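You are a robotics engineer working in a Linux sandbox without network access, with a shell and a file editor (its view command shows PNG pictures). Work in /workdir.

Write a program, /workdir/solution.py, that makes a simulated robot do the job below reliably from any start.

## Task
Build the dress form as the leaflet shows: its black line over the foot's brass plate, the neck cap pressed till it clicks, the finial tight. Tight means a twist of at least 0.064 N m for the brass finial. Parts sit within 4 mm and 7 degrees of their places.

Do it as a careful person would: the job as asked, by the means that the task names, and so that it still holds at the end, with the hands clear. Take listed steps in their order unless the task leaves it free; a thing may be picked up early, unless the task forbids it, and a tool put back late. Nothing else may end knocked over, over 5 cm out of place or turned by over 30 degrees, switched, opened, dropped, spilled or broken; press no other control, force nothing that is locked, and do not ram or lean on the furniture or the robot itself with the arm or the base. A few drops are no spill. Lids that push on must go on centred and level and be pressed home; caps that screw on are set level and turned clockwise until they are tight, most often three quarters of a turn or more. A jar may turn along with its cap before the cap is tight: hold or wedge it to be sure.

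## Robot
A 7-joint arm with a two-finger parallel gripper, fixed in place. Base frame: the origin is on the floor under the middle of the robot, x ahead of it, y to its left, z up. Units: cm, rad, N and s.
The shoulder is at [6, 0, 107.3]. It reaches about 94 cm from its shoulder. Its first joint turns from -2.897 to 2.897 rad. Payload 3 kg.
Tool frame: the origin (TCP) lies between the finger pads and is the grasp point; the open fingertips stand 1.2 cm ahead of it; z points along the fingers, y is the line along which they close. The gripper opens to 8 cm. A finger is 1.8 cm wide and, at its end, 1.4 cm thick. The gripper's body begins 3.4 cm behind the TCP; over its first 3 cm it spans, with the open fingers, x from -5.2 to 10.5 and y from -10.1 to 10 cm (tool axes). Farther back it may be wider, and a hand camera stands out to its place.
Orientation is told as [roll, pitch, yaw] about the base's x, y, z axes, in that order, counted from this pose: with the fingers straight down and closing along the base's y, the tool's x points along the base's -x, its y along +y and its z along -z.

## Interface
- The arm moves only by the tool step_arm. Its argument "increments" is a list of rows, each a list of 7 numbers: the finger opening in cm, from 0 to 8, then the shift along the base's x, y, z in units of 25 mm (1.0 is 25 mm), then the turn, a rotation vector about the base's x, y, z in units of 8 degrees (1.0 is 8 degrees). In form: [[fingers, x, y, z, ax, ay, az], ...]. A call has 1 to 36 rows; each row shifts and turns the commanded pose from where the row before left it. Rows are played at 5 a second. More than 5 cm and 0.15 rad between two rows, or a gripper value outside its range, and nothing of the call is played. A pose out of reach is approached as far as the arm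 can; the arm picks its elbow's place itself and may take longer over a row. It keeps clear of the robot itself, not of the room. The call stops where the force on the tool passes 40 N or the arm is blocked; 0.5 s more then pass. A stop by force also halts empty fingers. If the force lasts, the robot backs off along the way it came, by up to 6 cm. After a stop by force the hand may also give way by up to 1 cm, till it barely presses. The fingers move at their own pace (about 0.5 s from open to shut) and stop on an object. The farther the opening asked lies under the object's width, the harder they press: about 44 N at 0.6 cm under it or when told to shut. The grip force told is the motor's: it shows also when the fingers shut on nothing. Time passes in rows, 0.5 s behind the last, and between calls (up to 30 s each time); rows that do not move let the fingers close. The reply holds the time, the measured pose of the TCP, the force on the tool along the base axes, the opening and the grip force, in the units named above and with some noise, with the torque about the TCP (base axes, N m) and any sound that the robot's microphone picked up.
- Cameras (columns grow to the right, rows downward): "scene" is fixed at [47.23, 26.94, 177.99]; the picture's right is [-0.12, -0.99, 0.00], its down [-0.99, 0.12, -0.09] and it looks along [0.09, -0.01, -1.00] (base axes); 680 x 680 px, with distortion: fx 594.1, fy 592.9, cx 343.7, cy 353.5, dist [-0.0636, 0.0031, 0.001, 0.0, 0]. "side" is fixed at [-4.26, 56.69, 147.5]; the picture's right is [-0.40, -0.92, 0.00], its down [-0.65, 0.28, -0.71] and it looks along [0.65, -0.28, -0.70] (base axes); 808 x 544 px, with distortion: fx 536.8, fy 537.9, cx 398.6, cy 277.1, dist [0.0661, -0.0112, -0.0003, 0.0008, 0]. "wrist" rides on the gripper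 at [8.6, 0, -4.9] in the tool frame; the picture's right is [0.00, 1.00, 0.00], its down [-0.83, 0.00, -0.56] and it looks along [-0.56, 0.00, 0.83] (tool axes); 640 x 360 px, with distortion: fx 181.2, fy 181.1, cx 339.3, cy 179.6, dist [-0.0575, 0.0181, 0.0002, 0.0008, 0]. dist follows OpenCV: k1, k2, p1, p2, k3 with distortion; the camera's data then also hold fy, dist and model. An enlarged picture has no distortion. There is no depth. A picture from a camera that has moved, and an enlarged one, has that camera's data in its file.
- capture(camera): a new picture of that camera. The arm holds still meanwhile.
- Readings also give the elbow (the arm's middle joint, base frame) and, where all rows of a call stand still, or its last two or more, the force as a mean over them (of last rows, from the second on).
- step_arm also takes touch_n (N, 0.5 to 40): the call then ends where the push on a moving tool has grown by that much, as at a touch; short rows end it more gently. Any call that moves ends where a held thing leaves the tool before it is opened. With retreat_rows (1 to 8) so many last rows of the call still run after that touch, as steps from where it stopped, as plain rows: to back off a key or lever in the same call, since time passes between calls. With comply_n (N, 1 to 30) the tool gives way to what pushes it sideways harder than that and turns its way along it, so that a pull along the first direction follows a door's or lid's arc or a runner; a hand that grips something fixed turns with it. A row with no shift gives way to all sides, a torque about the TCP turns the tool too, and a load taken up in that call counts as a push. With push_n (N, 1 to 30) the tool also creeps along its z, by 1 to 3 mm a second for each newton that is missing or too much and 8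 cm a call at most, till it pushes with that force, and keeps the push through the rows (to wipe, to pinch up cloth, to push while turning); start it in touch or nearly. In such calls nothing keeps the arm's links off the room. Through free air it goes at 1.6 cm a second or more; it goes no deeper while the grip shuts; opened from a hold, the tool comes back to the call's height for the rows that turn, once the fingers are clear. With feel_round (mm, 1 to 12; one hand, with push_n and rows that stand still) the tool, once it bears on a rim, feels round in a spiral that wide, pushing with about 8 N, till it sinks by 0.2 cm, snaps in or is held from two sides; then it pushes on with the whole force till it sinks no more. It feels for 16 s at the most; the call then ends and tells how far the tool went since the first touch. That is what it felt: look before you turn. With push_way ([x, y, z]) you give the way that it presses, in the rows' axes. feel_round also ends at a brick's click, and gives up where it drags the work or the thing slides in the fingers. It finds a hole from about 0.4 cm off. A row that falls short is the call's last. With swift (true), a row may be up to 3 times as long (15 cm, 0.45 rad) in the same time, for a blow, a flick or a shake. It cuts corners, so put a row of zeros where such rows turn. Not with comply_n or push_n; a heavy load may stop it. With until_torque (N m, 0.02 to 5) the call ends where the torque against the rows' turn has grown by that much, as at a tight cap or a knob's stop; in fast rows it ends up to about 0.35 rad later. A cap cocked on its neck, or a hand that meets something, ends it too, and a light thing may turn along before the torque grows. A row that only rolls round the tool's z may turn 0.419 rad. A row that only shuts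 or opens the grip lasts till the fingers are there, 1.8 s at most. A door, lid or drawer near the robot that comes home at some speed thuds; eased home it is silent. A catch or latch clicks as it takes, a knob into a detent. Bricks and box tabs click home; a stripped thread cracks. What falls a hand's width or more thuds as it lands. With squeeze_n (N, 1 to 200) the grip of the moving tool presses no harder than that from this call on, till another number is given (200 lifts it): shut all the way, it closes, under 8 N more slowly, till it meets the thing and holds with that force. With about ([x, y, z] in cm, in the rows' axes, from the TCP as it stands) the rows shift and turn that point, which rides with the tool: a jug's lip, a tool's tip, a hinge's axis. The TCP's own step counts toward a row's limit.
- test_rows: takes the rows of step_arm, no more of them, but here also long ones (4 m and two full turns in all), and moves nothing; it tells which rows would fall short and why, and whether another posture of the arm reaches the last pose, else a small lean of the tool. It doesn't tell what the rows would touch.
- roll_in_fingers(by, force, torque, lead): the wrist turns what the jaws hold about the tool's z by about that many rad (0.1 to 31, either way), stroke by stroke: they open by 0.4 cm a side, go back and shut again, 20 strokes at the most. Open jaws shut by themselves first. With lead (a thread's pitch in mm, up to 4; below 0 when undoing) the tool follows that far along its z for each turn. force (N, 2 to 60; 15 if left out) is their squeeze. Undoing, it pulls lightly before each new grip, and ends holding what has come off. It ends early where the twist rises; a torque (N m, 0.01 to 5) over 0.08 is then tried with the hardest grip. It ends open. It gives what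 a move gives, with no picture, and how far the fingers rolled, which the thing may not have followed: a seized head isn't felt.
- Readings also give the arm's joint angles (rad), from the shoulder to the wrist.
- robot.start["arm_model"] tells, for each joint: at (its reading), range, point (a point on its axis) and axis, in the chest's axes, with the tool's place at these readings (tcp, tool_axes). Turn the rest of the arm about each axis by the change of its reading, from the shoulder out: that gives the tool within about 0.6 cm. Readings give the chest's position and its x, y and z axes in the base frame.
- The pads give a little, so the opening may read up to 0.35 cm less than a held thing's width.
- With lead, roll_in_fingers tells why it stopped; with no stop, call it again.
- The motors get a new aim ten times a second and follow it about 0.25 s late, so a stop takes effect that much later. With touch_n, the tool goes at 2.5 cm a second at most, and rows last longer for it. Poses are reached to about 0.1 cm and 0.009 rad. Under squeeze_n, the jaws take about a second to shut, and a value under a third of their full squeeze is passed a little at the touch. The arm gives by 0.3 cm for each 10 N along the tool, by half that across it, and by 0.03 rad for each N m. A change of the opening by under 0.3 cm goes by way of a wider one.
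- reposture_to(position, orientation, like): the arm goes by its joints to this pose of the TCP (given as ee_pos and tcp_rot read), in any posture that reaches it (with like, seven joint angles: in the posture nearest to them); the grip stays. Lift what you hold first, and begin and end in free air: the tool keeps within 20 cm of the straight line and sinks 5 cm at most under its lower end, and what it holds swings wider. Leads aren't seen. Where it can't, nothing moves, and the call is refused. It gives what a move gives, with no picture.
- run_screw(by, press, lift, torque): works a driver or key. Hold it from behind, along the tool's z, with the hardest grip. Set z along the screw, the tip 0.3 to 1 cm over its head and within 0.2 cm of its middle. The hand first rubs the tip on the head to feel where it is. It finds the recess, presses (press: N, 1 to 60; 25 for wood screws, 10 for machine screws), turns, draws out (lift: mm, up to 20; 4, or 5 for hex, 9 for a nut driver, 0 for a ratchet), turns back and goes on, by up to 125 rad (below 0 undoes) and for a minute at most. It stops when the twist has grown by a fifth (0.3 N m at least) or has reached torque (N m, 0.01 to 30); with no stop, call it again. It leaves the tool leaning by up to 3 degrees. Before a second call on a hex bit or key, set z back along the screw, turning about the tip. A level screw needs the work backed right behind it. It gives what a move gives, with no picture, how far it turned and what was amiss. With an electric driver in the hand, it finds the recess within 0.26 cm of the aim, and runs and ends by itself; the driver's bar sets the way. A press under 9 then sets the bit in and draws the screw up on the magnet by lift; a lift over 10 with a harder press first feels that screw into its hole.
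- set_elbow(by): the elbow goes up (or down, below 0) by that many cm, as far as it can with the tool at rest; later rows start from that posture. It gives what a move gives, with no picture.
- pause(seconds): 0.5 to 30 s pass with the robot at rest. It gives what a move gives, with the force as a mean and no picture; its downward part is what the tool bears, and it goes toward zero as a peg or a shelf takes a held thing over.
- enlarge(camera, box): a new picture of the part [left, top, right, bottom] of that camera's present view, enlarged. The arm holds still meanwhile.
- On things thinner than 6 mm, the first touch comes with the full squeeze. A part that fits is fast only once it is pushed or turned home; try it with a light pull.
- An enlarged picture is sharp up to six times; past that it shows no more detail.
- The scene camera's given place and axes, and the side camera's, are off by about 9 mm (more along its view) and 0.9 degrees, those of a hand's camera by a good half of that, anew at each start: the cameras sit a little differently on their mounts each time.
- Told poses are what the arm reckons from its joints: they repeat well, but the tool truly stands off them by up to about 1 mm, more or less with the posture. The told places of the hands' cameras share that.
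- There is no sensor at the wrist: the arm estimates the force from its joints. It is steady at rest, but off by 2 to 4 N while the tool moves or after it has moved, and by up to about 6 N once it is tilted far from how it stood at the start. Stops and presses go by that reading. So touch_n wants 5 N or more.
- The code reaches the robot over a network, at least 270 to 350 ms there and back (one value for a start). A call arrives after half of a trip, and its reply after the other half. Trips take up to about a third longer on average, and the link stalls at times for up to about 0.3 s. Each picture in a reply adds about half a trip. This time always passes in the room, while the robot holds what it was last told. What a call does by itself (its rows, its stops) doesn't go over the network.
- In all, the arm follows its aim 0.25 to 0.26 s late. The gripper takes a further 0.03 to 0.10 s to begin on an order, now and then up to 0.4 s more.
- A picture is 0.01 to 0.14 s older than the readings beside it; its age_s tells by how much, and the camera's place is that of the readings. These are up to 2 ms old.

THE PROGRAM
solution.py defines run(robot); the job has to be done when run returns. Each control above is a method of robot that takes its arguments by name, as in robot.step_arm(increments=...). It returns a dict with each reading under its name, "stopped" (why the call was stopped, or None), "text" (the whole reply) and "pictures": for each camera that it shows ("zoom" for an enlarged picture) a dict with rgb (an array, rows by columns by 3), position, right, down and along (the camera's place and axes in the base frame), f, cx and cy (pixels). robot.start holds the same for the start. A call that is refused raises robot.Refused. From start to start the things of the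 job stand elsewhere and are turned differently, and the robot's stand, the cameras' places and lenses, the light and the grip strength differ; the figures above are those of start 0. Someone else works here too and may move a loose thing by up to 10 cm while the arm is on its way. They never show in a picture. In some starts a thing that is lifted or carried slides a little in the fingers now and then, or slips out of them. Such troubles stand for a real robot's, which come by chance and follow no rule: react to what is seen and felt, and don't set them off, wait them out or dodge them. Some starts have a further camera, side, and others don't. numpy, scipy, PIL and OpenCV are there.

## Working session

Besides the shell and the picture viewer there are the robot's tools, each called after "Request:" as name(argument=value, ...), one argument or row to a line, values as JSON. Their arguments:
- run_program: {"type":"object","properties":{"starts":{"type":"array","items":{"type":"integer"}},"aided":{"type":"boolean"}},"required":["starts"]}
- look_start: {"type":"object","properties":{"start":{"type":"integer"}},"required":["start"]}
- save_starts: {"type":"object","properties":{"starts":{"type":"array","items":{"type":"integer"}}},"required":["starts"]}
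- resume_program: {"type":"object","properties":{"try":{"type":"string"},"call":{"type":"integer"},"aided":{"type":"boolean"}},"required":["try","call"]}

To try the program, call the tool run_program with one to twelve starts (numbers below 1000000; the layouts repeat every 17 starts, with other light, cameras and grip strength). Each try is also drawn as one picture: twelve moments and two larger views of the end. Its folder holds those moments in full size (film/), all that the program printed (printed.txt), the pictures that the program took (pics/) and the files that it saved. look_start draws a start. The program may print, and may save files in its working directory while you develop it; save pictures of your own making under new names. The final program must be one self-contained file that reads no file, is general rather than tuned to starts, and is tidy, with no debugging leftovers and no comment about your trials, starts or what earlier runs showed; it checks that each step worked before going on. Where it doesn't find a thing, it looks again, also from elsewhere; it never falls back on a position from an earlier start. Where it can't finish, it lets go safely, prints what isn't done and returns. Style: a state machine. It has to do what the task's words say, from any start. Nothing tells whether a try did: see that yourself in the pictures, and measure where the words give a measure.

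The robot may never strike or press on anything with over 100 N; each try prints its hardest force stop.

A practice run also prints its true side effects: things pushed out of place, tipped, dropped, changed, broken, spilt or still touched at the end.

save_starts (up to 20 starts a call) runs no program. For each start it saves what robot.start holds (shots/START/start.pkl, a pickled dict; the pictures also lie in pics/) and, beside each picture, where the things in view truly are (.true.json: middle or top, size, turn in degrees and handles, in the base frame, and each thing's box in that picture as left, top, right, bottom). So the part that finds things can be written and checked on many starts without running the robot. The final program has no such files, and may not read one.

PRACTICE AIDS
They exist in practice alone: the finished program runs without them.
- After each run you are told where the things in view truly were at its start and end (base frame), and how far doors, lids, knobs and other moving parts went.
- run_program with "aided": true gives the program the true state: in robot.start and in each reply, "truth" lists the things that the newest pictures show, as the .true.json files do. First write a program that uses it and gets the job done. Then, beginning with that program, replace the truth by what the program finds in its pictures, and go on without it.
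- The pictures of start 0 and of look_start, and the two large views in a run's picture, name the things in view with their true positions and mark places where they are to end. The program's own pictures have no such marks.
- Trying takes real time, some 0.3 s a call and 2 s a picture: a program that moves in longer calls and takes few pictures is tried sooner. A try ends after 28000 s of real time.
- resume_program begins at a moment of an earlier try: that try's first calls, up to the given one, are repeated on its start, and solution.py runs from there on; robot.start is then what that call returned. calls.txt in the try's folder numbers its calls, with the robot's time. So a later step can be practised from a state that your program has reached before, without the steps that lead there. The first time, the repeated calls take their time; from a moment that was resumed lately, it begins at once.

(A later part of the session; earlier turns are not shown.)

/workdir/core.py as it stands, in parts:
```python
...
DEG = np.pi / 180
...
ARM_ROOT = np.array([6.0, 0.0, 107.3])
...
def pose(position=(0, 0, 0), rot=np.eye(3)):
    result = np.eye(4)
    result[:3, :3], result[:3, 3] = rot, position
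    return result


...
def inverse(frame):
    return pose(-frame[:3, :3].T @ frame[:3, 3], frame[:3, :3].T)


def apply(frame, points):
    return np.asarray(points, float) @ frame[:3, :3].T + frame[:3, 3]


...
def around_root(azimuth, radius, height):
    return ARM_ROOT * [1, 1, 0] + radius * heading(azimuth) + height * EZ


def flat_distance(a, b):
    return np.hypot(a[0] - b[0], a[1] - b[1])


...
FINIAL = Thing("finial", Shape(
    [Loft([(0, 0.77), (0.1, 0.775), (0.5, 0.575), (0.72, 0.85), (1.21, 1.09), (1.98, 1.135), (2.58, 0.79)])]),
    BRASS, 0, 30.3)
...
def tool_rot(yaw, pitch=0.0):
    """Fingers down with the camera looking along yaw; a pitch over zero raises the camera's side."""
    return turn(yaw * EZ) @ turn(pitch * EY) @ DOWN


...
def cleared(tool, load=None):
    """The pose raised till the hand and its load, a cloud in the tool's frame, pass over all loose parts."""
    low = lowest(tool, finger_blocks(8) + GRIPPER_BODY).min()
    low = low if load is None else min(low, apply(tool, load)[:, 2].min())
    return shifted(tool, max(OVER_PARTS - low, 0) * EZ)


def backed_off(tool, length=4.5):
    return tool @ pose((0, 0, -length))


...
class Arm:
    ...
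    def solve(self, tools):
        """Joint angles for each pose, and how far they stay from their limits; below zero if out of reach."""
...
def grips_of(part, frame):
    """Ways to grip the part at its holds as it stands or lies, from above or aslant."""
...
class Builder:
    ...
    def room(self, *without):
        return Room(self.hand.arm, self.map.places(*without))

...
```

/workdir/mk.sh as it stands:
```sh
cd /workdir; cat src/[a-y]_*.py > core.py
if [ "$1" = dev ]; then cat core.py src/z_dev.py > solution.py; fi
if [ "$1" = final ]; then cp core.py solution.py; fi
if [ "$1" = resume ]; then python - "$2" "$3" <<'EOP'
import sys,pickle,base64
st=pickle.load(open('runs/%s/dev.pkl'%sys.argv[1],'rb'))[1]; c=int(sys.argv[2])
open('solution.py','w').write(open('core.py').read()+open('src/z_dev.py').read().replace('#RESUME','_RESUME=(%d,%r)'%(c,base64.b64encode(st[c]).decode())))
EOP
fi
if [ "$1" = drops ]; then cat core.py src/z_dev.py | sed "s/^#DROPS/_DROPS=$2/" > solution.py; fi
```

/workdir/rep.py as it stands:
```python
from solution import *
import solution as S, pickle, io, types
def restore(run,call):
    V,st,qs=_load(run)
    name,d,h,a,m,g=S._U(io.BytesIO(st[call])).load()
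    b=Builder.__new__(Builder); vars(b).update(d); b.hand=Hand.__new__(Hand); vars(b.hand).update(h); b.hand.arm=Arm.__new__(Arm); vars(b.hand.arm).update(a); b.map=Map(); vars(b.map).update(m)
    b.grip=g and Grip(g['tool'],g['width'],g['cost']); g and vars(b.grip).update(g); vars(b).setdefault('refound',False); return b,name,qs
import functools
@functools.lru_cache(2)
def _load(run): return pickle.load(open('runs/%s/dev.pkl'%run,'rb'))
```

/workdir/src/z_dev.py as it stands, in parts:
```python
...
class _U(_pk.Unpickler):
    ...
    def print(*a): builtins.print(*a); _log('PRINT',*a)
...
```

Request:
run_program(
  starts=[170,171,172,173,175,176,178,180,183,184,185,186],
  aided=true,
)

```text
start 170: the program ran to its end; ended at 1309 s after 617 calls; force stops 0; side effects: none; picture: runs/025_start170/film.png
truly, at the start (base frame, cm): dress form foot middle [60.0, 36.6, 75.2], turned 71.0 degrees; pin cushion middle [53.7, 52.5, 75.7], turned -72.0 degrees; turned post middle [47.0, 48.9, 79.6], turned -45.0 degrees; oval plate middle [39.0, 61.2, 76.2], turned -147.0 degrees; hip section middle [82.1, 8.5, 78.2], turned -114.0 degrees; waist section middle [27.3, 41.8, 77.3], turned 155.0 degrees; bust section middle [71.5, 25.2, 77.9], turned 110.0 degrees; shoulder section middle [51.1, 68.6, 77.8], turned -102.0 degrees; neck cap middle [58.0, 10.2, 75.1], turned 83.0 degrees; brass finial middle [90.9, 21.5, 76.2], turned -8.0 degrees; dress form parts board middle [41.4, 54.6, 75.2], turned -45.0 degrees
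truly, at the end (base frame, cm): dress form foot middle [60.0, 36.6, 75.2], turned 71.0 degrees; pin cushion middle [59.9, 36.7, 77.3], turned -30.0 degrees; turned post middle [60.0, 36.6, 79.5], turned 72.0 degrees; oval plate middle [59.9, 36.6, 84.0], turned 72.0 degrees; hip section middle [59.7, 36.7, 86.9], turned 74.0 degrees; waist section middle [59.9, 36.6, 91.6], turned 74.0 degrees; bust section middle [60.3, 36.4, 96.0], turned 73.0 degrees; shoulder section middle [60.0, 36.5, 100.4], turned 73.0 degrees; neck cap middle [59.8, 36.5, 104.2], turned 110.0 degrees; brass finial middle [59.8, 36.5, 105.8], turned -86.0 degrees
waist section, carry: the arm was stopped: FORCED DROP
waist section, seat: it does not show rightly in the fingers
bust section, carry: the arm was stopped: FORCED DROP
neck cap, carry: the arm was stopped: FORCED DROP
neck cap, seat: it did not go onto its seat
finial, carry: the arm was stopped: FORCED DROP
The dress form is built.
real 1666 s, clock 1309, calls 617

start 171: the program ran to its end; ended at 1434 s after 668 calls; force stops 0; side effects: none; picture: runs/025_start171/film.png
truly, at the start (base frame, cm): dress form foot middle [60.1, 48.0, 75.2], turned -105.0 degrees; pin cushion middle [48.6, 36.5, 74.9], turned -23.0 degrees; turned post middle [43.6, 59.2, 79.6], turned -45.0 degrees; oval plate middle [18.9, 66.8, 76.2], turned 10.0 degrees; hip section middle [87.5, 26.1, 78.2], turned 5.0 degrees; waist section middle [49.0, 64.1, 78.1], turned -134.0 degrees; bust section middle [78.5, 16.2, 77.9], turned 130.0 degrees; shoulder section middle [34.9, 77.0, 78.1], turned -67.0 degrees; neck cap middle [59.2, 16.5, 75.1], turned -81.0 degrees; brass finial middle [76.4, 37.5, 76.2], turned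 161.0 degrees
truly, at the end (base frame, cm): dress form foot middle [60.1, 48.0, 75.2], turned -105.0 degrees; pin cushion middle [60.2, 48.0, 77.3], turned 171.0 degrees; turned post middle [60.0, 48.0, 79.5], turned -104.0 degrees; oval plate middle [60.0, 48.0, 84.0], turned 75.0 degrees; hip section middle [60.2, 48.0, 86.9], turned -106.0 degrees; waist section middle [60.1, 48.1, 91.6], turned -107.0 degrees; bust section middle [59.7, 48.2, 96.0], turned -107.0 degrees; shoulder section middle [59.9, 48.2, 100.4], turned -106.0 degrees; neck cap middle [60.0, 48.2, 104.2], turned -140.0 degrees; brass finial middle [60.0, 48.2, 105.8], turned 127.0 degrees
finial, carry: the arm was stopped: FORCED DROP
oval plate, grasp: it is no longer where it was measured
oval plate, inspect: it is not where it was thought to be
bust section, carry: the arm was stopped: FORCED DROP
shoulder section, carry: the arm was stopped: FORCED DROP
neck cap, carry: the arm was stopped: FORCED DROP
The dress form is built.
real 1740 s, clock 1433, calls 668

start 172: the program ran to its end; ended at 743 s after 336 calls; force stops 0; side effects: none; picture: runs/025_start172/film.png
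truly, at the start (base frame, cm): dress form foot middle [49.6, 27.8, 75.2], turned 24.0 degrees; pin cushion middle [39.9, 19.6, 74.9], turned -115.0 degrees; turned post middle [36.2, 38.0, 79.6], turned -41.0 degrees; oval plate middle [25.2, 57.0, 76.2], turned -79.0 degrees; hip section middle [85.4, 2.9, 78.1], turned 175.0 degrees; waist section middle [27.7, 24.8, 78.0], turned 5.0 degrees; bust section middle [72.8, -4.6, 77.9], turned 152.0 degrees; shoulder section middle [42.1, 47.5, 78.1], turned -54.0 degrees; neck cap middle [55.8, 16.4, 75.9], turned -118.0 degrees; brass finial middle [66.1, 22.0, 76.2], turned -19.0 degrees; dress form parts board middle [65.7, 6.3, 74.4], turned -50.0 degrees
truly, at the end (base frame, cm): dress form foot middle [49.6, 27.8, 75.2], turned 24.0 degrees; pin cushion middle [49.7, 27.8, 77.3], turned -105.0 degrees; turned post middle [48.9, 32.4, 77.2], turned 1.0 degrees; oval plate middle [25.2, 57.0, 76.2], turned -79.0 degrees; hip section middle [85.4, 2.8, 78.1], turned 175.0 degrees; waist section middle [27.7, 24.8, 78.0], turned 5.0 degrees; bust section middle [72.8, -4.6, 77.9], turned 152.0 degrees; shoulder section middle [42.1, 47.5, 78.1], turned -54.0 degrees; neck cap middle [55.8, 16.4, 75.9], turned -118.0 degrees; brass finial middle [68.1, 11.3, 76.2], turned -56.0 degrees
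post, carry: the arm was stopped: FORCED DROP
post, inspect: it is not where it was thought to be
post, inspect: it is not where it was thought to be
post, inspect: it is not where it was thought to be
post, inspect: it is not where it was thought to be
Not done: the post, the oval plate, the hip section, the waist section, the bust section, the shoulder section, the neck cap, the finial, the black line over the brass plate
real 1035 s, clock 743, calls 336

start 173: the program ran to its end; ended at 998 s after 532 calls; force stops 0; side effects: none; picture: runs/025_start173/film.png
truly, at the start (base frame, cm): dress form foot middle [52.2, 20.2, 75.2], turned -42.0 degrees; pin cushion middle [47.7, 39.9, 75.7], turned -115.0 degrees; turned post middle [40.1, 34.4, 79.6], turned -45.0 degrees; oval plate middle [15.7, 42.7, 76.2], turned -56.0 degrees; hip section middle [83.2, -0.1, 78.2], turned 37.0 degrees; waist section middle [29.3, 40.1, 78.1], turned 2.0 degrees; bust section middle [72.0, 8.5, 77.9], turned 40.0 degrees; shoulder section middle [33.3, 59.0, 78.1], turned -95.0 degrees; neck cap middle [56.9, 10.7, 75.6], turned -108.0 degrees; brass finial middle [58.2, -10.7, 75.4], turned 176.0 degrees; dress form parts board middle [34.4, 40.1, 75.2], turned -45.0 degrees
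truly, at the end (base frame, cm): dress form foot middle [52.2, 20.2, 75.2], turned -42.0 degrees; pin cushion middle [52.3, 20.2, 77.3], turned 84.0 degrees; turned post middle [52.3, 20.2, 79.5], turned 139.0 degrees; oval plate middle [52.3, 20.2, 84.0], turned 137.0 degrees; hip section middle [52.4, 20.4, 86.9], turned -43.0 degrees; waist section middle [43.2, 31.9, 79.3], turned -12.0 degrees; bust section middle [72.0, 8.5, 77.9], turned 40.0 degrees; shoulder section middle [33.3, 59.0, 78.1], turned -95.0 degrees; neck cap middle [71.5, -10.9, 75.9], turned -36.0 degrees; brass finial middle [58.2, -10.7, 75.4], turned 176.0 degrees
waist section, carry: the arm was stopped: FORCED DROP
waist section, inspect: it is not where it was thought to be
waist section, inspect: it is not where it was thought to be
waist section, inspect: it is not where it was thought to be
waist section, inspect: it is not where it was thought to be
waist section, inspect: it is not where it was thought to be
Not done: the waist section, the bust section, the shoulder section, the neck cap, the finial, the black line over the brass plate
real 1246 s, clock 998, calls 532

start 175: the program ran to its end; ended at 1345 s after 616 calls; force stops 0; side effects: none; picture: runs/025_start175/film.png
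truly, at the start (base frame, cm): dress form foot middle [51.1, 41.1, 75.2], turned 160.0 degrees; pin cushion middle [42.6, 26.7, 74.9], turned 156.0 degrees; turned post middle [33.0, 48.6, 79.6], turned -45.0 degrees; oval plate middle [25.3, 31.7, 75.9], turned 129.0 degrees; hip section middle [82.9, 20.0, 78.1], turned 2.0 degrees; waist section middle [7.2, 52.9, 78.0], turned 63.0 degrees; bust section middle [55.7, 17.8, 77.9], turned 161.0 degrees; shoulder section middle [35.4, 64.9, 78.1], turned 145.0 degrees; neck cap middle [58.4, -3.9, 75.1], turned 64.0 degrees; brass finial middle [35.5, 23.8, 75.4], turned -73.0 degrees; dress form parts board middle [27.4, 54.2, 75.2], turned -45.0 degrees; dress form leaflet middle [66.9, 53.2, 87.3], turned -43.0 degrees
truly, at the end (base frame, cm): dress form foot middle [51.1, 41.1, 75.2], turned 160.0 degrees; pin cushion middle [51.1, 41.1, 77.3], turned 106.0 degrees; turned post middle [51.1, 41.1, 79.5], turned 161.0 degrees; oval plate middle [51.1, 41.1, 84.0], turned -19.0 degrees; hip section middle [51.0, 40.9, 86.9], turned 159.0 degrees; waist section middle [51.1, 41.1, 91.6], turned 159.0 degrees; bust section middle [51.3, 41.5, 96.0], turned 161.0 degrees; shoulder section middle [51.2, 41.2, 100.4], turned 160.0 degrees; neck cap middle [51.2, 41.1, 104.2], turned 104.0 degrees; brass finial middle [51.2, 41.1, 105.8], turned 27.0 degrees
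post, carry: the arm was stopped: FORCED DROP
hip section, carry: the arm was stopped: FORCED DROP
neck cap, carry: the arm was stopped: FORCED DROP
The dress form is built.
real 1704 s, clock 1345, calls 616

start 176: the program ran to its end; ended at 1747 s after 867 calls; force stops 0; side effects: none; picture: runs/025_start176/film.png
truly, at the start (base frame, cm): dress form foot middle [58.5, 36.3, 75.2], turned 59.0 degrees; pin cushion middle [40.7, 59.7, 75.7], turned 1.0 degrees; turned post middle [43.6, 45.0, 79.6], turned -45.0 degrees; oval plate middle [34.7, 34.0, 76.2], turned 165.0 degrees; hip section middle [58.5, 5.8, 77.8], turned -36.0 degrees; waist section middle [48.5, 52.9, 78.1], turned 56.0 degrees; bust section middle [45.4, 19.8, 77.1], turned 11.0 degrees; shoulder section middle [42.2, 70.6, 77.7], turned -43.0 degrees; neck cap middle [84.8, 4.1, 75.9], turned 155.0 degrees; brass finial middle [74.8, 31.9, 76.2], turned -123.0 degrees; dress form parts board middle [38.0, 50.7, 75.2], turned -45.0 degrees; dress form parts board middle [74.9, 13.6, 74.4], turned -47.0 degrees
truly, at the end (base frame, cm): dress form foot middle [58.5, 36.3, 75.2], turned 59.0 degrees; pin cushion middle [58.6, 36.3, 77.3], turned 69.0 degrees; turned post middle [58.5, 36.3, 79.5], turned -121.0 degrees; oval plate middle [58.5, 36.3, 84.0], turned -121.0 degrees; hip section middle [58.4, 36.4, 86.9], turned 59.0 degrees; waist section middle [58.5, 36.3, 91.6], turned 59.0 degrees; bust section middle [58.8, 36.1, 96.0], turned 60.0 degrees; shoulder section middle [58.6, 36.2, 100.4], turned 59.0 degrees; neck cap middle [61.7, 12.0, 75.8], turned -107.0 degrees; brass finial middle [27.2, 51.3, 76.2], turned -108.0 degrees
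post, carry: the arm was stopped: FORCED DROP
shoulder section, carry: the arm was stopped: FORCED DROP
shoulder section, carry: the arm was stopped: stopped in row 10: the held thing left the tool; the commanded pose is now the measured one
neck cap, carry: the arm was stopped: FORCED DROP
neck cap, inspect: it is not where it was thought to be
neck cap, inspect: it is not where it was thought to be
neck cap, inspect: it is not where it was thought to be
neck cap, inspect: it is not where it was thought to be
neck cap, carry: the arm was stopped: stopped in row 6: the held thing left the tool; the commanded pose is now the measured one
Not done: the neck cap, the finial, the black line over the brass plate
real 2029 s, clock 1747, calls 867

start 178: the program ran to its end; ended at 1392 s after 633 calls; force stops 0; side effects: none; picture: runs/025_start178/film.png
truly, at the start (base frame, cm): dress form foot middle [41.2, 40.7, 75.2], turned -36.0 degrees; pin cushion middle [27.6, 60.7, 75.7], turned -102.0 degrees; turned post middle [36.6, 59.2, 79.6], turned -45.0 degrees; oval plate middle [10.9, 63.4, 76.2], turned 174.0 degrees; hip section middle [81.8, 18.8, 78.0], turned -123.0 degrees; waist section middle [22.2, 70.0, 78.1], turned 83.0 degrees; bust section middle [61.3, 24.4, 77.9], turned 83.0 degrees; shoulder section middle [43.9, 67.5, 78.1], turned 131.0 degrees; neck cap middle [55.3, 52.5, 75.1], turned 39.0 degrees; brass finial middle [70.5, 40.0, 76.2], turned -1.0 degrees; dress form parts board middle [30.9, 64.8, 75.2], turned -45.0 degrees
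truly, at the end (base frame, cm): dress form foot middle [41.2, 40.7, 75.2], turned -36.0 degrees; pin cushion middle [41.2, 40.8, 77.3], turned 177.0 degrees; turned post middle [41.2, 40.8, 79.5], turned 145.0 degrees; oval plate middle [41.2, 40.8, 84.0], turned -35.0 degrees; hip section middle [41.3, 41.0, 86.9], turned -36.0 degrees; waist section middle [41.2, 40.9, 91.6], turned -36.0 degrees; bust section middle [41.0, 40.6, 96.0], turned -35.0 degrees; shoulder section middle [41.1, 40.8, 100.4], turned -35.0 degrees; neck cap middle [41.2, 40.9, 104.2], turned -136.0 degrees; brass finial middle [41.2, 40.9, 105.8], turned -171.0 degrees
finial, carry: the arm was stopped: FORCED DROP
oval plate, carry: the arm was stopped: FORCED DROP
hip section, carry: the arm was stopped: FORCED DROP
shoulder section, carry: the arm was stopped: FORCED DROP
The dress form is built.
real 1737 s, clock 1392, calls 633

start 180: the program ran to its end; ended at 1035 s after 554 calls; force stops 0; side effects: none; picture: runs/025_start180/film.png
truly, at the start (base frame, cm): dress form foot middle [50.5, 40.8, 75.2], turned -72.0 degrees; pin cushion middle [16.4, 64.5, 75.6], turned 102.0 degrees; turned post middle [33.0, 48.6, 79.6], turned -45.0 degrees; oval plate middle [39.4, 69.3, 75.4], turned 146.0 degrees; hip section middle [79.3, 17.6, 78.2], turned -51.0 degrees; waist section middle [25.1, 40.9, 78.1], turned -96.0 degrees; bust section middle [43.3, 23.8, 77.1], turned -136.0 degrees; shoulder section middle [25.4, 72.0, 78.1], turned 69.0 degrees; neck cap middle [60.8, 0.4, 75.9], turned -91.0 degrees; brass finial middle [63.2, 28.5, 76.2], turned -6.0 degrees; dress form parts board middle [27.4, 54.2, 75.2], turned -45.0 degrees
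truly, at the end (base frame, cm): dress form foot middle [50.5, 40.8, 75.2], turned -72.0 degrees; pin cushion middle [50.5, 40.9, 77.3], turned -12.0 degrees; turned post middle [50.4, 40.8, 79.5], turned -72.0 degrees; oval plate middle [50.5, 40.8, 84.0], turned -72.0 degrees; hip section middle [50.7, 40.9, 86.9], turned -72.0 degrees; waist section middle [32.4, 46.8, 79.8], turned -92.0 degrees; bust section middle [43.3, 23.8, 77.1], turned -136.0 degrees; shoulder section middle [25.4, 72.0, 78.1], turned 69.0 degrees; neck cap middle [62.5, 8.3, 75.8], turned 137.0 degrees; brass finial middle [63.2, 28.5, 76.2], turned -6.0 degrees
neck cap, carry: the arm was stopped: FORCED DROP
neck cap, carry: the arm was stopped: stopped in row 1: the held thing left the tool; the commanded pose is now the measured one
waist section, grasp: it is no longer where it was measured
waist section, carry: the arm was stopped: FORCED DROP
waist section, inspect: it is not where it was thought to be
waist section, inspect: it is not where it was thought to be
waist section, inspect: it is not where it was thought to be
waist section, inspect: it is not where it was thought to be
Not done: the waist section, the bust section, the shoulder section, the neck cap, the finial, the black line over the brass plate
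real 1364 s, clock 1035, calls 554

start 183: the program ran to its end; ended at 1132 s after 574 calls; force stops 0; side effects: none; picture: runs/025_start183/film.png
truly, at the start (base frame, cm): dress form foot middle [39.8, 22.4, 75.2], turned 173.0 degrees; pin cushion middle [22.9, 28.9, 75.4], turned -153.0 degrees; turned post middle [33.0, 41.5, 79.6], turned -45.0 degrees; oval plate middle [10.4, 51.4, 76.2], turned 53.0 degrees; hip section middle [63.0, 23.4, 78.2], turned 49.0 degrees; waist section middle [31.0, 51.1, 78.1], turned 169.0 degrees; bust section middle [47.4, 36.0, 77.1], turned 123.0 degrees; shoulder section middle [38.3, 63.8, 77.3], turned -151.0 degrees; neck cap middle [75.9, 11.1, 75.9], turned 84.0 degrees; brass finial middle [89.0, 12.3, 75.4], turned 160.0 degrees; dress form parts board middle [64.3, 8.9, 74.4], turned -39.0 degrees
truly, at the end (base frame, cm): dress form foot middle [39.8, 22.4, 75.2], turned 173.0 degrees; pin cushion middle [39.8, 22.4, 77.3], turned -169.0 degrees; turned post middle [39.7, 22.3, 79.5], turned 172.0 degrees; oval plate middle [39.7, 22.4, 84.0], turned -9.0 degrees; hip section middle [39.7, 22.2, 86.9], turned 172.0 degrees; waist section middle [39.8, 22.3, 91.6], turned 173.0 degrees; bust section middle [39.8, 22.7, 96.0], turned 174.0 degrees; shoulder section middle [39.8, 22.4, 100.4], turned 173.0 degrees; neck cap middle [39.8, 22.3, 104.0], turned 32.0 degrees; brass finial middle [95.2, 13.6, 75.4], turned 160.0 degrees
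finial, grasp: it is no longer where it was measured
finial, inspect: it is not where it was thought to be
post, carry: the arm was stopped: FORCED DROP
shoulder section, carry: the arm was stopped: FORCED DROP
neck cap, carry: the arm was stopped: FORCED DROP
Not done: the finial, the black line over the brass plate
real 1404 s, clock 1131, calls 574

start 184: the program ran to its end; ended at 1194 s after 657 calls; force stops 0; side effects: form finial on the floor; picture: runs/025_start184/film.png
truly, at the start (base frame, cm): dress form foot middle [59.6, 41.0, 75.2], turned -112.0 degrees; pin cushion middle [34.0, 45.9, 75.7], turned -154.0 degrees; turned post middle [43.8, 52.0, 79.6], turned -39.0 degrees; oval plate middle [48.5, 33.2, 75.4], turned -34.0 degrees; hip section middle [64.2, 9.2, 78.1], turned -143.0 degrees; waist section middle [37.8, 75.1, 78.1], turned -30.0 degrees; bust section middle [69.5, 30.3, 77.9], turned 137.0 degrees; shoulder section middle [44.8, 64.4, 78.1], turned -144.0 degrees; neck cap middle [77.5, 10.4, 75.9], turned -77.0 degrees; brass finial middle [49.8, 22.5, 75.4], turned 31.0 degrees; dress form parts board middle [37.6, 57.1, 75.2], turned -39.0 degrees
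truly, at the end (base frame, cm): dress form foot middle [59.6, 41.0, 75.2], turned -112.0 degrees; pin cushion middle [59.6, 41.0, 77.3], turned 93.0 degrees; turned post middle [59.6, 41.0, 79.5], turned 67.0 degrees; oval plate middle [59.6, 41.0, 84.0], turned -112.0 degrees; hip section middle [59.8, 41.0, 86.9], turned -112.0 degrees; waist section middle [59.6, 41.0, 91.6], turned -112.0 degrees; bust section middle [59.3, 41.2, 96.0], turned -112.0 degrees; shoulder section middle [59.5, 41.1, 100.4], turned -112.0 degrees; neck cap middle [59.6, 41.1, 104.2], turned -40.0 degrees; brass finial middle [58.5, 22.2, 1.2], turned 138.0 degrees
bust section, carry: the arm was stopped: stopped in row 8: the held thing left the tool; the commanded pose is now the measured one
neck cap, carry: the arm was stopped: FORCED DROP
finial, carry: the arm was stopped: FORCED DROP
finial, inspect: it is not where it was thought to be
finial, inspect: it is not where it was thought to be
finial, inspect: it is not where it was thought to be
finial, inspect: it is not where it was thought to be
finial, inspect: it is not where it was thought to be
Not done: the finial, the black line over the brass plate
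real 1462 s, clock 1194, calls 657

start 185: the program ran to its end; ended at 1431 s after 655 calls; force stops 0; side effects: none; picture: runs/025_start185/film.png
truly, at the start (base frame, cm): dress form foot middle [45.2, 36.4, 75.2], turned -127.0 degrees; pin cushion middle [37.9, 25.6, 74.9], turned 42.0 degrees; turned post middle [36.9, 51.9, 79.6], turned -47.0 degrees; oval plate middle [16.7, 62.2, 76.2], turned 46.0 degrees; hip section middle [63.0, 2.9, 78.0], turned -114.0 degrees; waist section middle [25.5, 43.9, 78.1], turned -121.0 degrees; bust section middle [70.9, 31.5, 77.9], turned 170.0 degrees; shoulder section middle [30.9, 63.7, 78.1], turned -12.0 degrees; neck cap middle [57.1, 42.0, 75.1], turned 40.0 degrees; brass finial middle [43.0, 21.2, 75.4], turned 177.0 degrees; dress form parts board middle [31.4, 57.8, 75.2], turned -47.0 degrees
truly, at the end (base frame, cm): dress form foot middle [45.2, 36.4, 75.2], turned -127.0 degrees; pin cushion middle [45.3, 36.4, 77.3], turned -11.0 degrees; turned post middle [45.2, 36.4, 79.5], turned -126.0 degrees; oval plate middle [45.2, 36.4, 84.0], turned 53.0 degrees; hip section middle [45.4, 36.4, 86.9], turned -127.0 degrees; waist section middle [45.3, 36.4, 91.6], turned -129.0 degrees; bust section middle [44.9, 36.7, 96.0], turned -128.0 degrees; shoulder section middle [45.1, 36.5, 100.4], turned -127.0 degrees; neck cap middle [45.2, 36.4, 104.2], turned -42.0 degrees; brass finial middle [45.2, 36.4, 105.8], turned 5.0 degrees
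neck cap, carry: the arm was stopped: FORCED DROP
post, carry: the arm was stopped: FORCED DROP
oval plate, carry: the arm was stopped: FORCED DROP
shoulder section, carry: the arm was stopped: FORCED DROP
finial, carry: the arm was stopped: FORCED DROP
The dress form is built.
real 1784 s, clock 1431, calls 655

start 186: the program ran to its end; ended at 801 s after 344 calls; force stops 0; side effects: none; picture: runs/025_start186/film.png
truly, at the start (base frame, cm): dress form foot middle [58.4, 26.2, 75.2], turned 73.0 degrees; pin cushion middle [33.1, 39.3, 75.7], turned -164.0 degrees; turned post middle [47.2, 41.5, 79.6], turned -45.0 degrees; oval plate middle [54.7, 40.5, 76.2], turned 53.0 degrees; hip section middle [84.6, 7.9, 78.2], turned -132.0 degrees; waist section middle [33.6, 54.2, 78.1], turned -77.0 degrees; bust section middle [50.5, 14.5, 77.1], turned -63.0 degrees; shoulder section middle [50.0, 61.1, 77.9], turned 13.0 degrees; neck cap middle [75.4, -4.9, 75.9], turned -59.0 degrees; brass finial middle [59.1, -1.3, 75.1], turned -48.0 degrees; dress form parts board middle [78.9, 8.3, 74.4], turned -45.0 degrees
truly, at the end (base frame, cm): dress form foot middle [58.4, 26.2, 75.2], turned 73.0 degrees; pin cushion middle [58.4, 26.2, 77.3], turned -106.0 degrees; turned post middle [55.7, 36.2, 74.9], turned 114.0 degrees; oval plate middle [70.3, 7.2, 76.2], turned -179.0 degrees; hip section middle [84.6, 7.9, 78.2], turned -132.0 degrees; waist section middle [33.6, 54.2, 78.1], turned -77.0 degrees; bust section middle [50.5, 14.5, 77.1], turned -63.0 degrees; shoulder section middle [50.0, 61.1, 77.9], turned 13.0 degrees; neck cap middle [75.4, -4.9, 75.9], turned -59.0 degrees; brass finial middle [59.1,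 -1.3, 75.1], turned -48.0 degrees
pin cushion, carry: the arm was stopped: FORCED DROP
post, carry: the arm was stopped: FORCED DROP
post, inspect: it is not where it was thought to be
post, inspect: it is not where it was thought to be
Not done: the post, the oval plate, the hip section, the waist section, the bust section, the shoulder section, the neck cap, the finial, the black line over the brass plate
real 1092 s, clock 801, calls 344
```

```bash
cd /workdir && grep -n "finial" runs/025_start183/log.txt | cut -c1-210 | head -60
```

```text
12:   located finial [91.93 11.48 74.37] tilt 0 err [ 2.95 -0.81  0.26] yaw 0.0 tilt 0.5/0
22:== #41 t=79 real 133 INSPECT finial staging j3 0.24 dq 0.22 
23:   recognise finial 0.88 [0.88] moved [-0.85  0.   -0.35] err [ 0.01 -0.04 -0.09] yaw 0.0 tilt 0.4/0 cpu 0.1
24:   recognise finial 0.88 [0.89 0.87] moved [ 0.04  0.04 -0.06] err [ 0.06 -0.   -0.16] yaw 0.0 tilt 0.6/0 cpu 0.1
25:== #49 t=105 real 156 PLAN finial staging j3 -0.06 dq 0.05 
26:== #49 t=105 real 157 GRASP finial staging j3 -0.06 dq 0.05 grip pitch 24 cost 1.7
27:   fit grasp finial [0.13] moved [-0.01  0.    0.  ] -0.0 err [-6.15 -1.3  -0.16] yaw 0.0 tilt 0.6/0
28:PRINT finial, grasp: it is no longer where it was measured
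29:== #54 t=117 real 168 RECOVER finial staging j3 0.10 dq 0.14 
30:== #56 t=121 real 172 CHOOSE finial staging j3 0.10 dq 0.14 
31:== #56 t=121 real 172 INSPECT finial staging j3 0.10 dq 0.14 
32:   recognise finial 0.29 [0.29] moved [ 4.44 -0.04  2.5 ] err [-2.1  -0.91 -0.11] yaw 0.0 tilt 153.7/0 cpu 0.8
33:   recognise finial 0.31 [0.46 0.17] moved [6.11 1.27 0.22] err [-0.38  0.12  0.01] yaw 0.0 tilt 16.1/0 cpu 1.2
34:PRINT finial, inspect: it is not where it was thought to be
35:== #61 t=132 real 184 RECOVER finial staging j3 -0.01 dq 0.00 
36:== #63 t=137 real 188 CHOOSE finial staging j3 -0.01 dq 0.00 
37:== #63 t=137 real 188 SEEK finial staging j3 -0.01 dq 0.00 
38:   located finial [98.26 12.79 74.39] tilt 0 err [ 3.08 -0.8   0.28] yaw 0.0 tilt 0.3/0
39:== #75 t=147 real 222 INSPECT finial staging j3 -0.13 dq 0.17 
40:   recognise finial 0.91 [0.91] moved [-0.21  0.07 -0.34] err [-0.01  0.03 -0.07] yaw 0.0 tilt 0.2/0 cpu 0.1
41:   recognise finial 0.88 [0.86 0.9 ] moved [ 0.04 -0.04 -0.05] err [ 0.05 -0.01 -0.12] yaw 0.0 tilt 0.5/0 cpu 0.1
42:== #86 t=177 real 242 PLAN finial staging j3 0.13 dq 0.13 
43:== #86 t=177 real 245 CHOOSE finial staging j3 0.13 dq 0.13 
299:== #520 t=1002 real 1213 INSPECT finial  j3 0.08 dq 0.09 
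300:   recognise finial 0.90 [0.9] moved [ 0.05  0.   -0.02] err [ 0.1  -0.01 -0.13] yaw 0.0 tilt 0.7/0 cpu 0.1
301:   recognise finial 0.90 [0.9  0.91] moved [0.01 0.   0.  ] err [ 0.11 -0.01 -0.13] yaw 0.0 tilt 0.6/0 cpu 0.1
302:== #524 t=1010 real 1222 PLAN finial  j3 -0.16 dq 0.16 
303:== #524 t=1010 real 1228 CHOOSE finial  j3 -0.16 dq 0.16 
304:== #524 t=1010 real 1228 INSPECT finial  j3 -0.16 dq 0.16 
305:   recognise finial 0.89 [0.89] moved [-0.03 -0.    0.01] err [ 0.07 -0.01 -0.12] yaw 0.0 tilt 0.7/0 cpu 0.1
306:   recognise finial 0.90 [0.9  0.89] moved [-0.02  0.    0.01] err [ 0.06 -0.01 -0.11] yaw 0.0 tilt 0.6/0 cpu 0.1
307:== #528 t=1020 real 1237 PLAN finial  j3 -0.07 dq 0.06 
308:== #528 t=1020 real 1243 CHOOSE finial  j3 -0.07 dq 0.06 
309:== #528 t=1020 real 1243 INSPECT finial  j3 -0.07 dq 0.06 
310:   recognise finial 0.89 [0.89] moved [ 0.01 -0.01 -0.02] err [ 0.07 -0.02 -0.13] yaw 0.0 tilt 0.5/0 cpu 0.1
311:   recognise finial 0.88 [0.88 0.88] moved [ 0.07 -0.01 -0.05] err [ 0.14 -0.03 -0.18] yaw 0.0 tilt 0.8/0 cpu 0.1
312:== #532 t=1029 real 1252 PLAN finial  j3 -0.18 dq 0.17 
313:== #532 t=1029 real 1259 CHOOSE finial  j3 -0.18 dq 0.17 
314:== #532 t=1029 real 1259 INSPECT finial  j3 -0.18 dq 0.17 
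315:   recognise finial 0.90 [0.9] moved [-0.07  0.01  0.05] err [ 0.07 -0.02 -0.12] yaw 0.0 tilt 0.8/0 cpu 0.1
316:   recognise finial 0.90 [0.91 0.9 ] moved [ 0.02 -0.01 -0.01] err [ 0.08 -0.03 -0.13] yaw 0.0 tilt 0.6/0 cpu 0.1
317:== #536 t=1039 real 1267 PLAN finial  j3 -0.08 dq 0.07 
318:== #536 t=1039 real 1272 CHOOSE finial  j3 -0.08 dq 0.07 
319:== #536 t=1039 real 1272 INSPECT finial  j3 -0.08 dq 0.07 
320:   recognise finial 0.91 [0.91] moved [ 0.01  0.01 -0.  ] err [ 0.09 -0.02 -0.13] yaw 0.0 tilt 0.6/0 cpu 0.1
321:   recognise finial 0.91 [0.91 0.9 ] moved [-0.03  0.01  0.02] err [ 0.06 -0.   -0.11] yaw 0.0 tilt 0.5/0 cpu 0.1
322:== #540 t=1048 real 1281 PLAN finial  j3 -0.18 dq 0.18 
323:== #540 t=1048 real 1285 CHOOSE finial  j3 -0.18 dq 0.18 
324:== #540 t=1048 real 1285 INSPECT finial  j3 -0.18 dq 0.18 
325:   recognise finial 0.87 [0.87] moved [ 0.01 -0.02  0.02] err [ 0.07 -0.03 -0.09] yaw 0.0 tilt 0.6/0 cpu 0.1
326:   recognise finial 0.89 [0.92 0.85] moved [-0.06  0.04  0.04] err [ 0.    0.02 -0.05] yaw 0.0 tilt 0.4/0 cpu 0.1
327:== #544 t=1056 real 1292 PLAN finial  j3 -0.09 dq 0.08 
328:== #544 t=1056 real 1298 CHOOSE finial  j3 -0.09 dq 0.08 
329:== #544 t=1056 real 1298 INSPECT finial  j3 -0.09 dq 0.08 
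330:   recognise finial 0.90 [0.9] moved [ 0.06 -0.   -0.07] err [ 0.06  0.02 -0.12] yaw 0.0 tilt 0.3/0 cpu 0.1
331:   recognise finial 0.88 [0.9  0.85] moved [-0.09  0.02  0.08] err [-0.03  0.04 -0.04] yaw 0.0 tilt 0.1/0 cpu 0.1
332:== #548 t=1065 real 1306 PLAN finial  j3 -0.18 dq 0.18 
333:== #548 t=1065 real 1310 CHOOSE finial  j3 -0.18 dq 0.18 
334:== #548 t=1065 real 1310 INSPECT finial  j3 -0.18 dq 0.18 
335:   recognise finial 0.86 [0.86] moved [ 0.08 -0.05 -0.05] err [ 0.05 -0.01 -0.09] yaw 0.0 tilt 0.5/0 cpu 0.1
```

```bash
cd /workdir && awk '/FORCED DROP/{f=1} f' runs/025_start172/log.txt | cut -c1-190 | head -40; echo ....; awk '/FORCED DROP/{f=1} f' runs/025_start173/log.txt | cut -c1-190 | head -24; echo ....;  awk '/waist section, carry/{f=1} f' runs/025_start180/log.txt | cut -c1-190 | head -16
```

```text
FORCED DROP
     #113 step_arm {} [54.26, 29.92, 92.16] F [-0.2, 1.1, 0.1] open 0.0 
PRINT post, carry: the arm was stopped: FORCED DROP
== #113 t=223 real 288 RECOVER post  j3 0.03 dq 0.03 
== #115 t=227 real 291 CHOOSE post  j3 0.03 dq 0.03 
== #115 t=227 real 291 INSPECT pin cushion  j3 0.03 dq 0.03 
   recognise pin cushion 0.75 [0.75] moved [-0.19 -0.12  0.15] err [-0.13 -0.08  0.12] yaw 0.0 tilt 2.4/0 cpu 0.1
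   recognise pin cushion 0.74 [0.85 0.62] moved [ 0.21  0.11 -0.15] err [ 0.04  0.02 -0.03] yaw 0.0 tilt 0.3/0 cpu 0.2
== #121 t=236 real 301 CHOOSE pin cushion  j3 0.12 dq 0.11 
== #121 t=236 real 301 SEEK post  j3 0.12 dq 0.11 
   located post
== #134 t=248 real 359 INSPECT post  j3 0.00 dq 0.00 
   recognise post 0.29 [0.29] moved [ 4.37 -1.15  0.18] err [-11.31   0.94  -1.56] yaw 26.2 tilt 83.4/50 cpu 3.3
   recognise post 0.23 [0.28 0.19] moved [-4.32 -5.97  1.16] err [-13.63   2.92  -1.14] yaw -66.6 tilt 90.1/50 cpu 4.6
PRINT post, inspect: it is not where it was thought to be
== #147 t=301 real 404 RECOVER post  j3 0.14 dq 0.14 
== #149 t=309 real 410 CHOOSE post  j3 0.13 dq 0.13 
== #149 t=309 real 410 SEEK post  j3 0.13 dq 0.13 
   located post
== #156 t=312 real 430 INSPECT post  j3 -0.06 dq 0.06 
   recognise post 0.23 [0.23] moved [-0.84  1.76 -0.66] err [-0.9  -3.44  1.48] yaw -53.9 tilt 12.9/50 cpu 3.5
   recognise post 0.26 [0.27 0.25] moved [-1.95  6.65  1.56] err [ 1.63 -1.65 -1.18] yaw 74.1 tilt 94.0/50 cpu 5.2
PRINT post, inspect: it is not where it was thought to be
== #161 t=338 real 458 RECOVER post  j3 -0.03 dq 0.02 
== #163 t=347 real 463 CHOOSE post  j3 -0.01 dq 0.00 
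== #163 t=347 real 463 SEEK post  j3 -0.01 dq 0.00 
   located post
== #179 t=361 real 519 INSPECT post  j3 -0.10 dq 0.13 
   recognise post 0.30 [0.3] moved [-1.47 -7.19  0.98] err [-11.06   1.96  -1.33] yaw 7.7 tilt 90.3/50 cpu 3.0
   recognise post 0.21 [0.3  0.12] moved [ 5.97  4.47 -0.25] err [-9.81  6.59 -2.57] yaw -42.7 tilt 90.3/50 cpu 4.5
PRINT post, inspect: it is not where it was thought to be
== #190 t=411 real 561 RECOVER post  j3 0.12 dq 0.12 
== #192 t=419 real 566 CHOOSE post  j3 -0.01 dq 0.01 
== #192 t=419 real 566 SEEK post  j3 -0.01 dq 0.01 
   located post
== #201 t=426 real 589 INSPECT post  j3 -0.00 dq 0.00 
   recognise post 0.30 [0.3] moved [-1.29  4.53  1.5 ] err [ 2.14 -3.83 -1.62] yaw 2.7 tilt 98.5/50 cpu 2.9
   recognise post 0.22 [0.27 0.18] moved [-0.3   6.52  0.44] err [ 1.59 -2.58 -1.67] yaw 20.1 tilt 86.1/50 cpu 4.5
PRINT post, inspect: it is not where it was thought to be
== #205 t=448 real 615 RECOVER post  j3 -0.05 dq 0.04 
....
FORCED DROP
     #267 step_arm {} [44.32, 31.44, 95.08] F [-1.5, 2.1, -1.7] open 0.0 heard: thud
PRINT waist section, carry: the arm was stopped: FORCED DROP
== #267 t=498 real 594 RECOVER waist section  j3 -0.30 dq 0.31 
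== #269 t=501 real 596 CHOOSE waist section  j3 -0.29 dq 0.29 
== #269 t=501 real 596 INSPECT hip section  j3 -0.29 dq 0.29 
   recognise hip section 0.85 [0.85] moved [ 0.06  0.01 -0.06] err [-0.02  0.07 -0.13] yaw -0.0 tilt 0.2/0 cpu 0.2
   rightway 1.35 err [-0.02  0.07 -0.13] yaw -0.0 tilt 0.2/0
   recognise hip section 0.78 [0.77 0.79] moved [-0.05  0.02  0.08] err [-0.07  0.08 -0.05] yaw 0.7 tilt 0.1/0 cpu 0.3
   rightway 2.28 err [-0.07  0.08 -0.05] yaw 0.7 tilt 0.1/0
== #277 t=514 real 611 CHOOSE hip section  j3 -0.24 dq 0.24 
== #277 t=514 real 611 SEEK waist section  j3 -0.24 dq 0.24 
   located waist section [42.55 32.63 74.38] tilt 14 err [-0.58 -0.07 -1.76] yaw 172.4 tilt 13.6/22
== #292 t=528 real 654 INSPECT waist section  j3 -0.00 dq 0.01 
   recognise waist section 0.35 [0.35] moved [-0.77 -5.08  2.39] err [-2.88 -1.74 -2.55] yaw -109.0 tilt 90.9/22 cpu 3.1
   recognise waist section 0.32 [0.37 0.27] moved [ 0.12 -1.59  5.41] err [-1.02  0.46 -2.32] yaw -36.2 tilt 149.4/22 cpu 4.3
PRINT waist section, inspect: it is not where it was thought to be
== #302 t=570 real 690 RECOVER waist section  j3 -0.00 dq 0.01 
== #304 t=578 real 695 CHOOSE waist section  j3 0.03 dq 0.03 
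== #304 t=578 real 695 SEEK waist section  j3 0.03 dq 0.03 
   located waist section
== #311 t=581 real 710 INSPECT waist section  j3 -0.13 dq 0.15 
   recognise waist section 0.21 [0.21] moved [4.43 4.08 6.24] err [-10.6   11.17  -1.12] yaw 57.8 tilt 151.1/22 cpu 2.2
   recognise waist section 0.08 [0.15 0.01] moved [ 3.97 -2.45  0.18] err [-10.56   5.84  -1.12] yaw 59.9 tilt 10.9/22 cpu 3.2
....
PRINT waist section, carry: the arm was stopped: FORCED DROP
== #300 t=569 real 739 RECOVER waist section  j3 -0.23 dq 0.23 
== #302 t=572 real 741 CHOOSE waist section  j3 -0.22 dq 0.22 
== #302 t=572 real 741 INSPECT hip section  j3 -0.22 dq 0.22 
   recognise hip section 0.80 [0.8] moved [ 0.02  0.06 -0.03] err [ 0.06 -0.02 -0.11] yaw 0.1 tilt 0.3/0 cpu 0.2
   rightway 1.21 err [ 0.06 -0.02 -0.11] yaw 0.1 tilt 0.3/0
   recognise hip section 0.74 [0.73 0.75] moved [-0.04 -0.05  0.04] err [ 0.02 -0.06 -0.07] yaw -0.1 tilt 0.3/0 cpu 0.4
   rightway 2.39 err [ 0.02 -0.06 -0.07] yaw -0.1 tilt 0.3/0
== #308 t=582 real 752 CHOOSE hip section  j3 -0.17 dq 0.17 
== #308 t=582 real 752 SEEK waist section  j3 -0.17 dq 0.17 
   located waist section
   located neck cap [63.6   9.53 76.15] tilt 138 err [ 0.66  0.59 -0.49] yaw 0.0 tilt 137.8/137
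== #331 t=608 real 815 INSPECT waist section  j3 -0.01 dq 0.01 
   recognise waist section 0.31 [0.31] moved [6.2  0.6  5.17] err [-0.33  0.16 -2.62] yaw -93.9 tilt 149.2/0 cpu 2.9
   recognise waist section 0.19 [0.32 0.07] moved [ 4.16 -0.8   6.42] err [-0.26 -0.06 -1.45] yaw -31.6 tilt 152.2/0 cpu 4.4
PRINT waist section, inspect: it is not where it was thought to be
```

```bash
cd /workdir && sh mk.sh dev && cat > t27.py <<'EOF'
from rep import *
np.set_printoptions(precision=2,suppress=True,linewidth=200)
b,name,qs=restore('025_start183',86); print(name); arm=b.hand.arm
print(arm.low,arm.high); print(arm.points,arm.axes,arm.tool)
p=FINIAL; fr=b.map[p]; room=b.room(p); print(flat_distance(fr[:3,3],ARM_ROOT))
rows=[]
for g in grips_of(p,fr):
    load=apply(inverse(g.tool),p.shape.cloud); t=fr@g.tool
    gaps,j,spare=room.gaps([t,backed_off(t),cleared(backed_off(t)),cleared(t,load)],g.opening)
    rows.append((spare.min(),g.pitch/DEG,gaps,spare,j[0]))
print(len(rows),sorted({round(r[1]) for r in rows}))
for r in sorted(rows,key=lambda r:-r[0])[:6]: print(r[1:])
for pitch in (0,12,24,36,42,48,60):
  for yawo in (0,np.pi):
    ok=[r for r in np.arange(70,100,.5) if arm.solve([pose(around_root(0.15,r,75.6),tool_rot(0.15+yawo,pitch*DEG*(1 if yawo else -1)))])[1][0]>=0]
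    ok2=[r for r in np.arange(70,100,.5) if arm.solve([pose(around_root(0.15,r,75.6),tool_rot(0.15+yawo,pitch*DEG*(1 if yawo else -1)))])[1][0]>=0.12]
    print(pitch,yawo,max(ok,default=0),max(ok2,default=0))
EOF
python t27.py
```

```text
INSPECT
[-2.86 -1.73 -2.86  0.55 -2.86 -0.58 -3.65] [2.86 1.73 2.86 3.04 2.86 3.12 2.08]
[[  6.     0.   107.29]
 [  6.     0.   107.29]
 [ -6.39  -0.07 136.36]
 [  1.2    0.01 139.59]
 [ 38.9    0.36 128.59]
 [ 38.9    0.36 128.59]
 [ 47.7    0.44 117.89]] [[ 0.    0.    1.  ]
 [-0.01  1.    0.  ]
 [-0.39 -0.    0.92]
 [-0.01  1.   -0.  ]
 [ 0.88  0.01 -0.48]
 [-0.01  1.    0.  ]
 [ 0.    0.   -1.  ]] [[ -1.     0.     0.    47.71]
 [  0.     1.    -0.     0.44]
 [ -0.     0.    -1.   107.89]
 [  0.     0.     0.     1.  ]]
90.24572029948419
336 [-24, -12, 0, 12, 24, 36, 48]
(np.float64(-24.0), array([-1., -1., -1., -1.]), array([-1., -1., -1., -1.]), array([ 0.16,  1.34, -0.01,  0.74, -0.09,  0.66,  0.24]))
(np.float64(-24.0), array([-1., -1., -1., -1.]), array([-1., -1., -1., -1.]), array([ 0.16,  1.34, -0.01,  0.74, -0.09,  0.66,  0.24]))
(np.float64(-12.0), array([-1., -1., -1., -1.]), array([-1., -1., -1., -1.]), array([ 0.16,  1.54, -0.01,  0.55, -0.03,  1.19,  0.18]))
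(np.float64(-12.0), array([-1., -1., -1., -1.]), array([-1., -1., -1., -1.]), array([ 0.16,  1.54, -0.01,  0.55, -0.03,  1.19,  0.18]))
(np.float64(-3.4316108053443437e-16), array([-1., -1., -1., -1.]), array([-1., -1., -1., -1.]), array([ 0.15,  1.73, -0.  ,  0.55, -0.01,  3.12,  0.16]))
(np.float64(-3.4316108053443437e-16), array([-1., -1., -1., -1.]), array([-1., -1., -1., -1.]), array([ 0.15,  1.73, -0.  ,  0.55, -0.01,  3.12,  0.16]))
0 0 79.5 79.5
0 3.141592653589793 79.5 79.5
12 0 83.5 83.0
12 3.141592653589793 83.5 83.0
24 0 86.0 86.0
24 3.141592653589793 86.0 86.0
36 0 88.0 87.5
36 3.141592653589793 88.0 87.5
42 0 88.5 88.0
42 3.141592653589793 88.5 88.0
48 0 88.5 88.5
48 3.141592653589793 88.5 88.5
60 0 88.0 87.5
60 3.141592653589793 88.0 87.5
```

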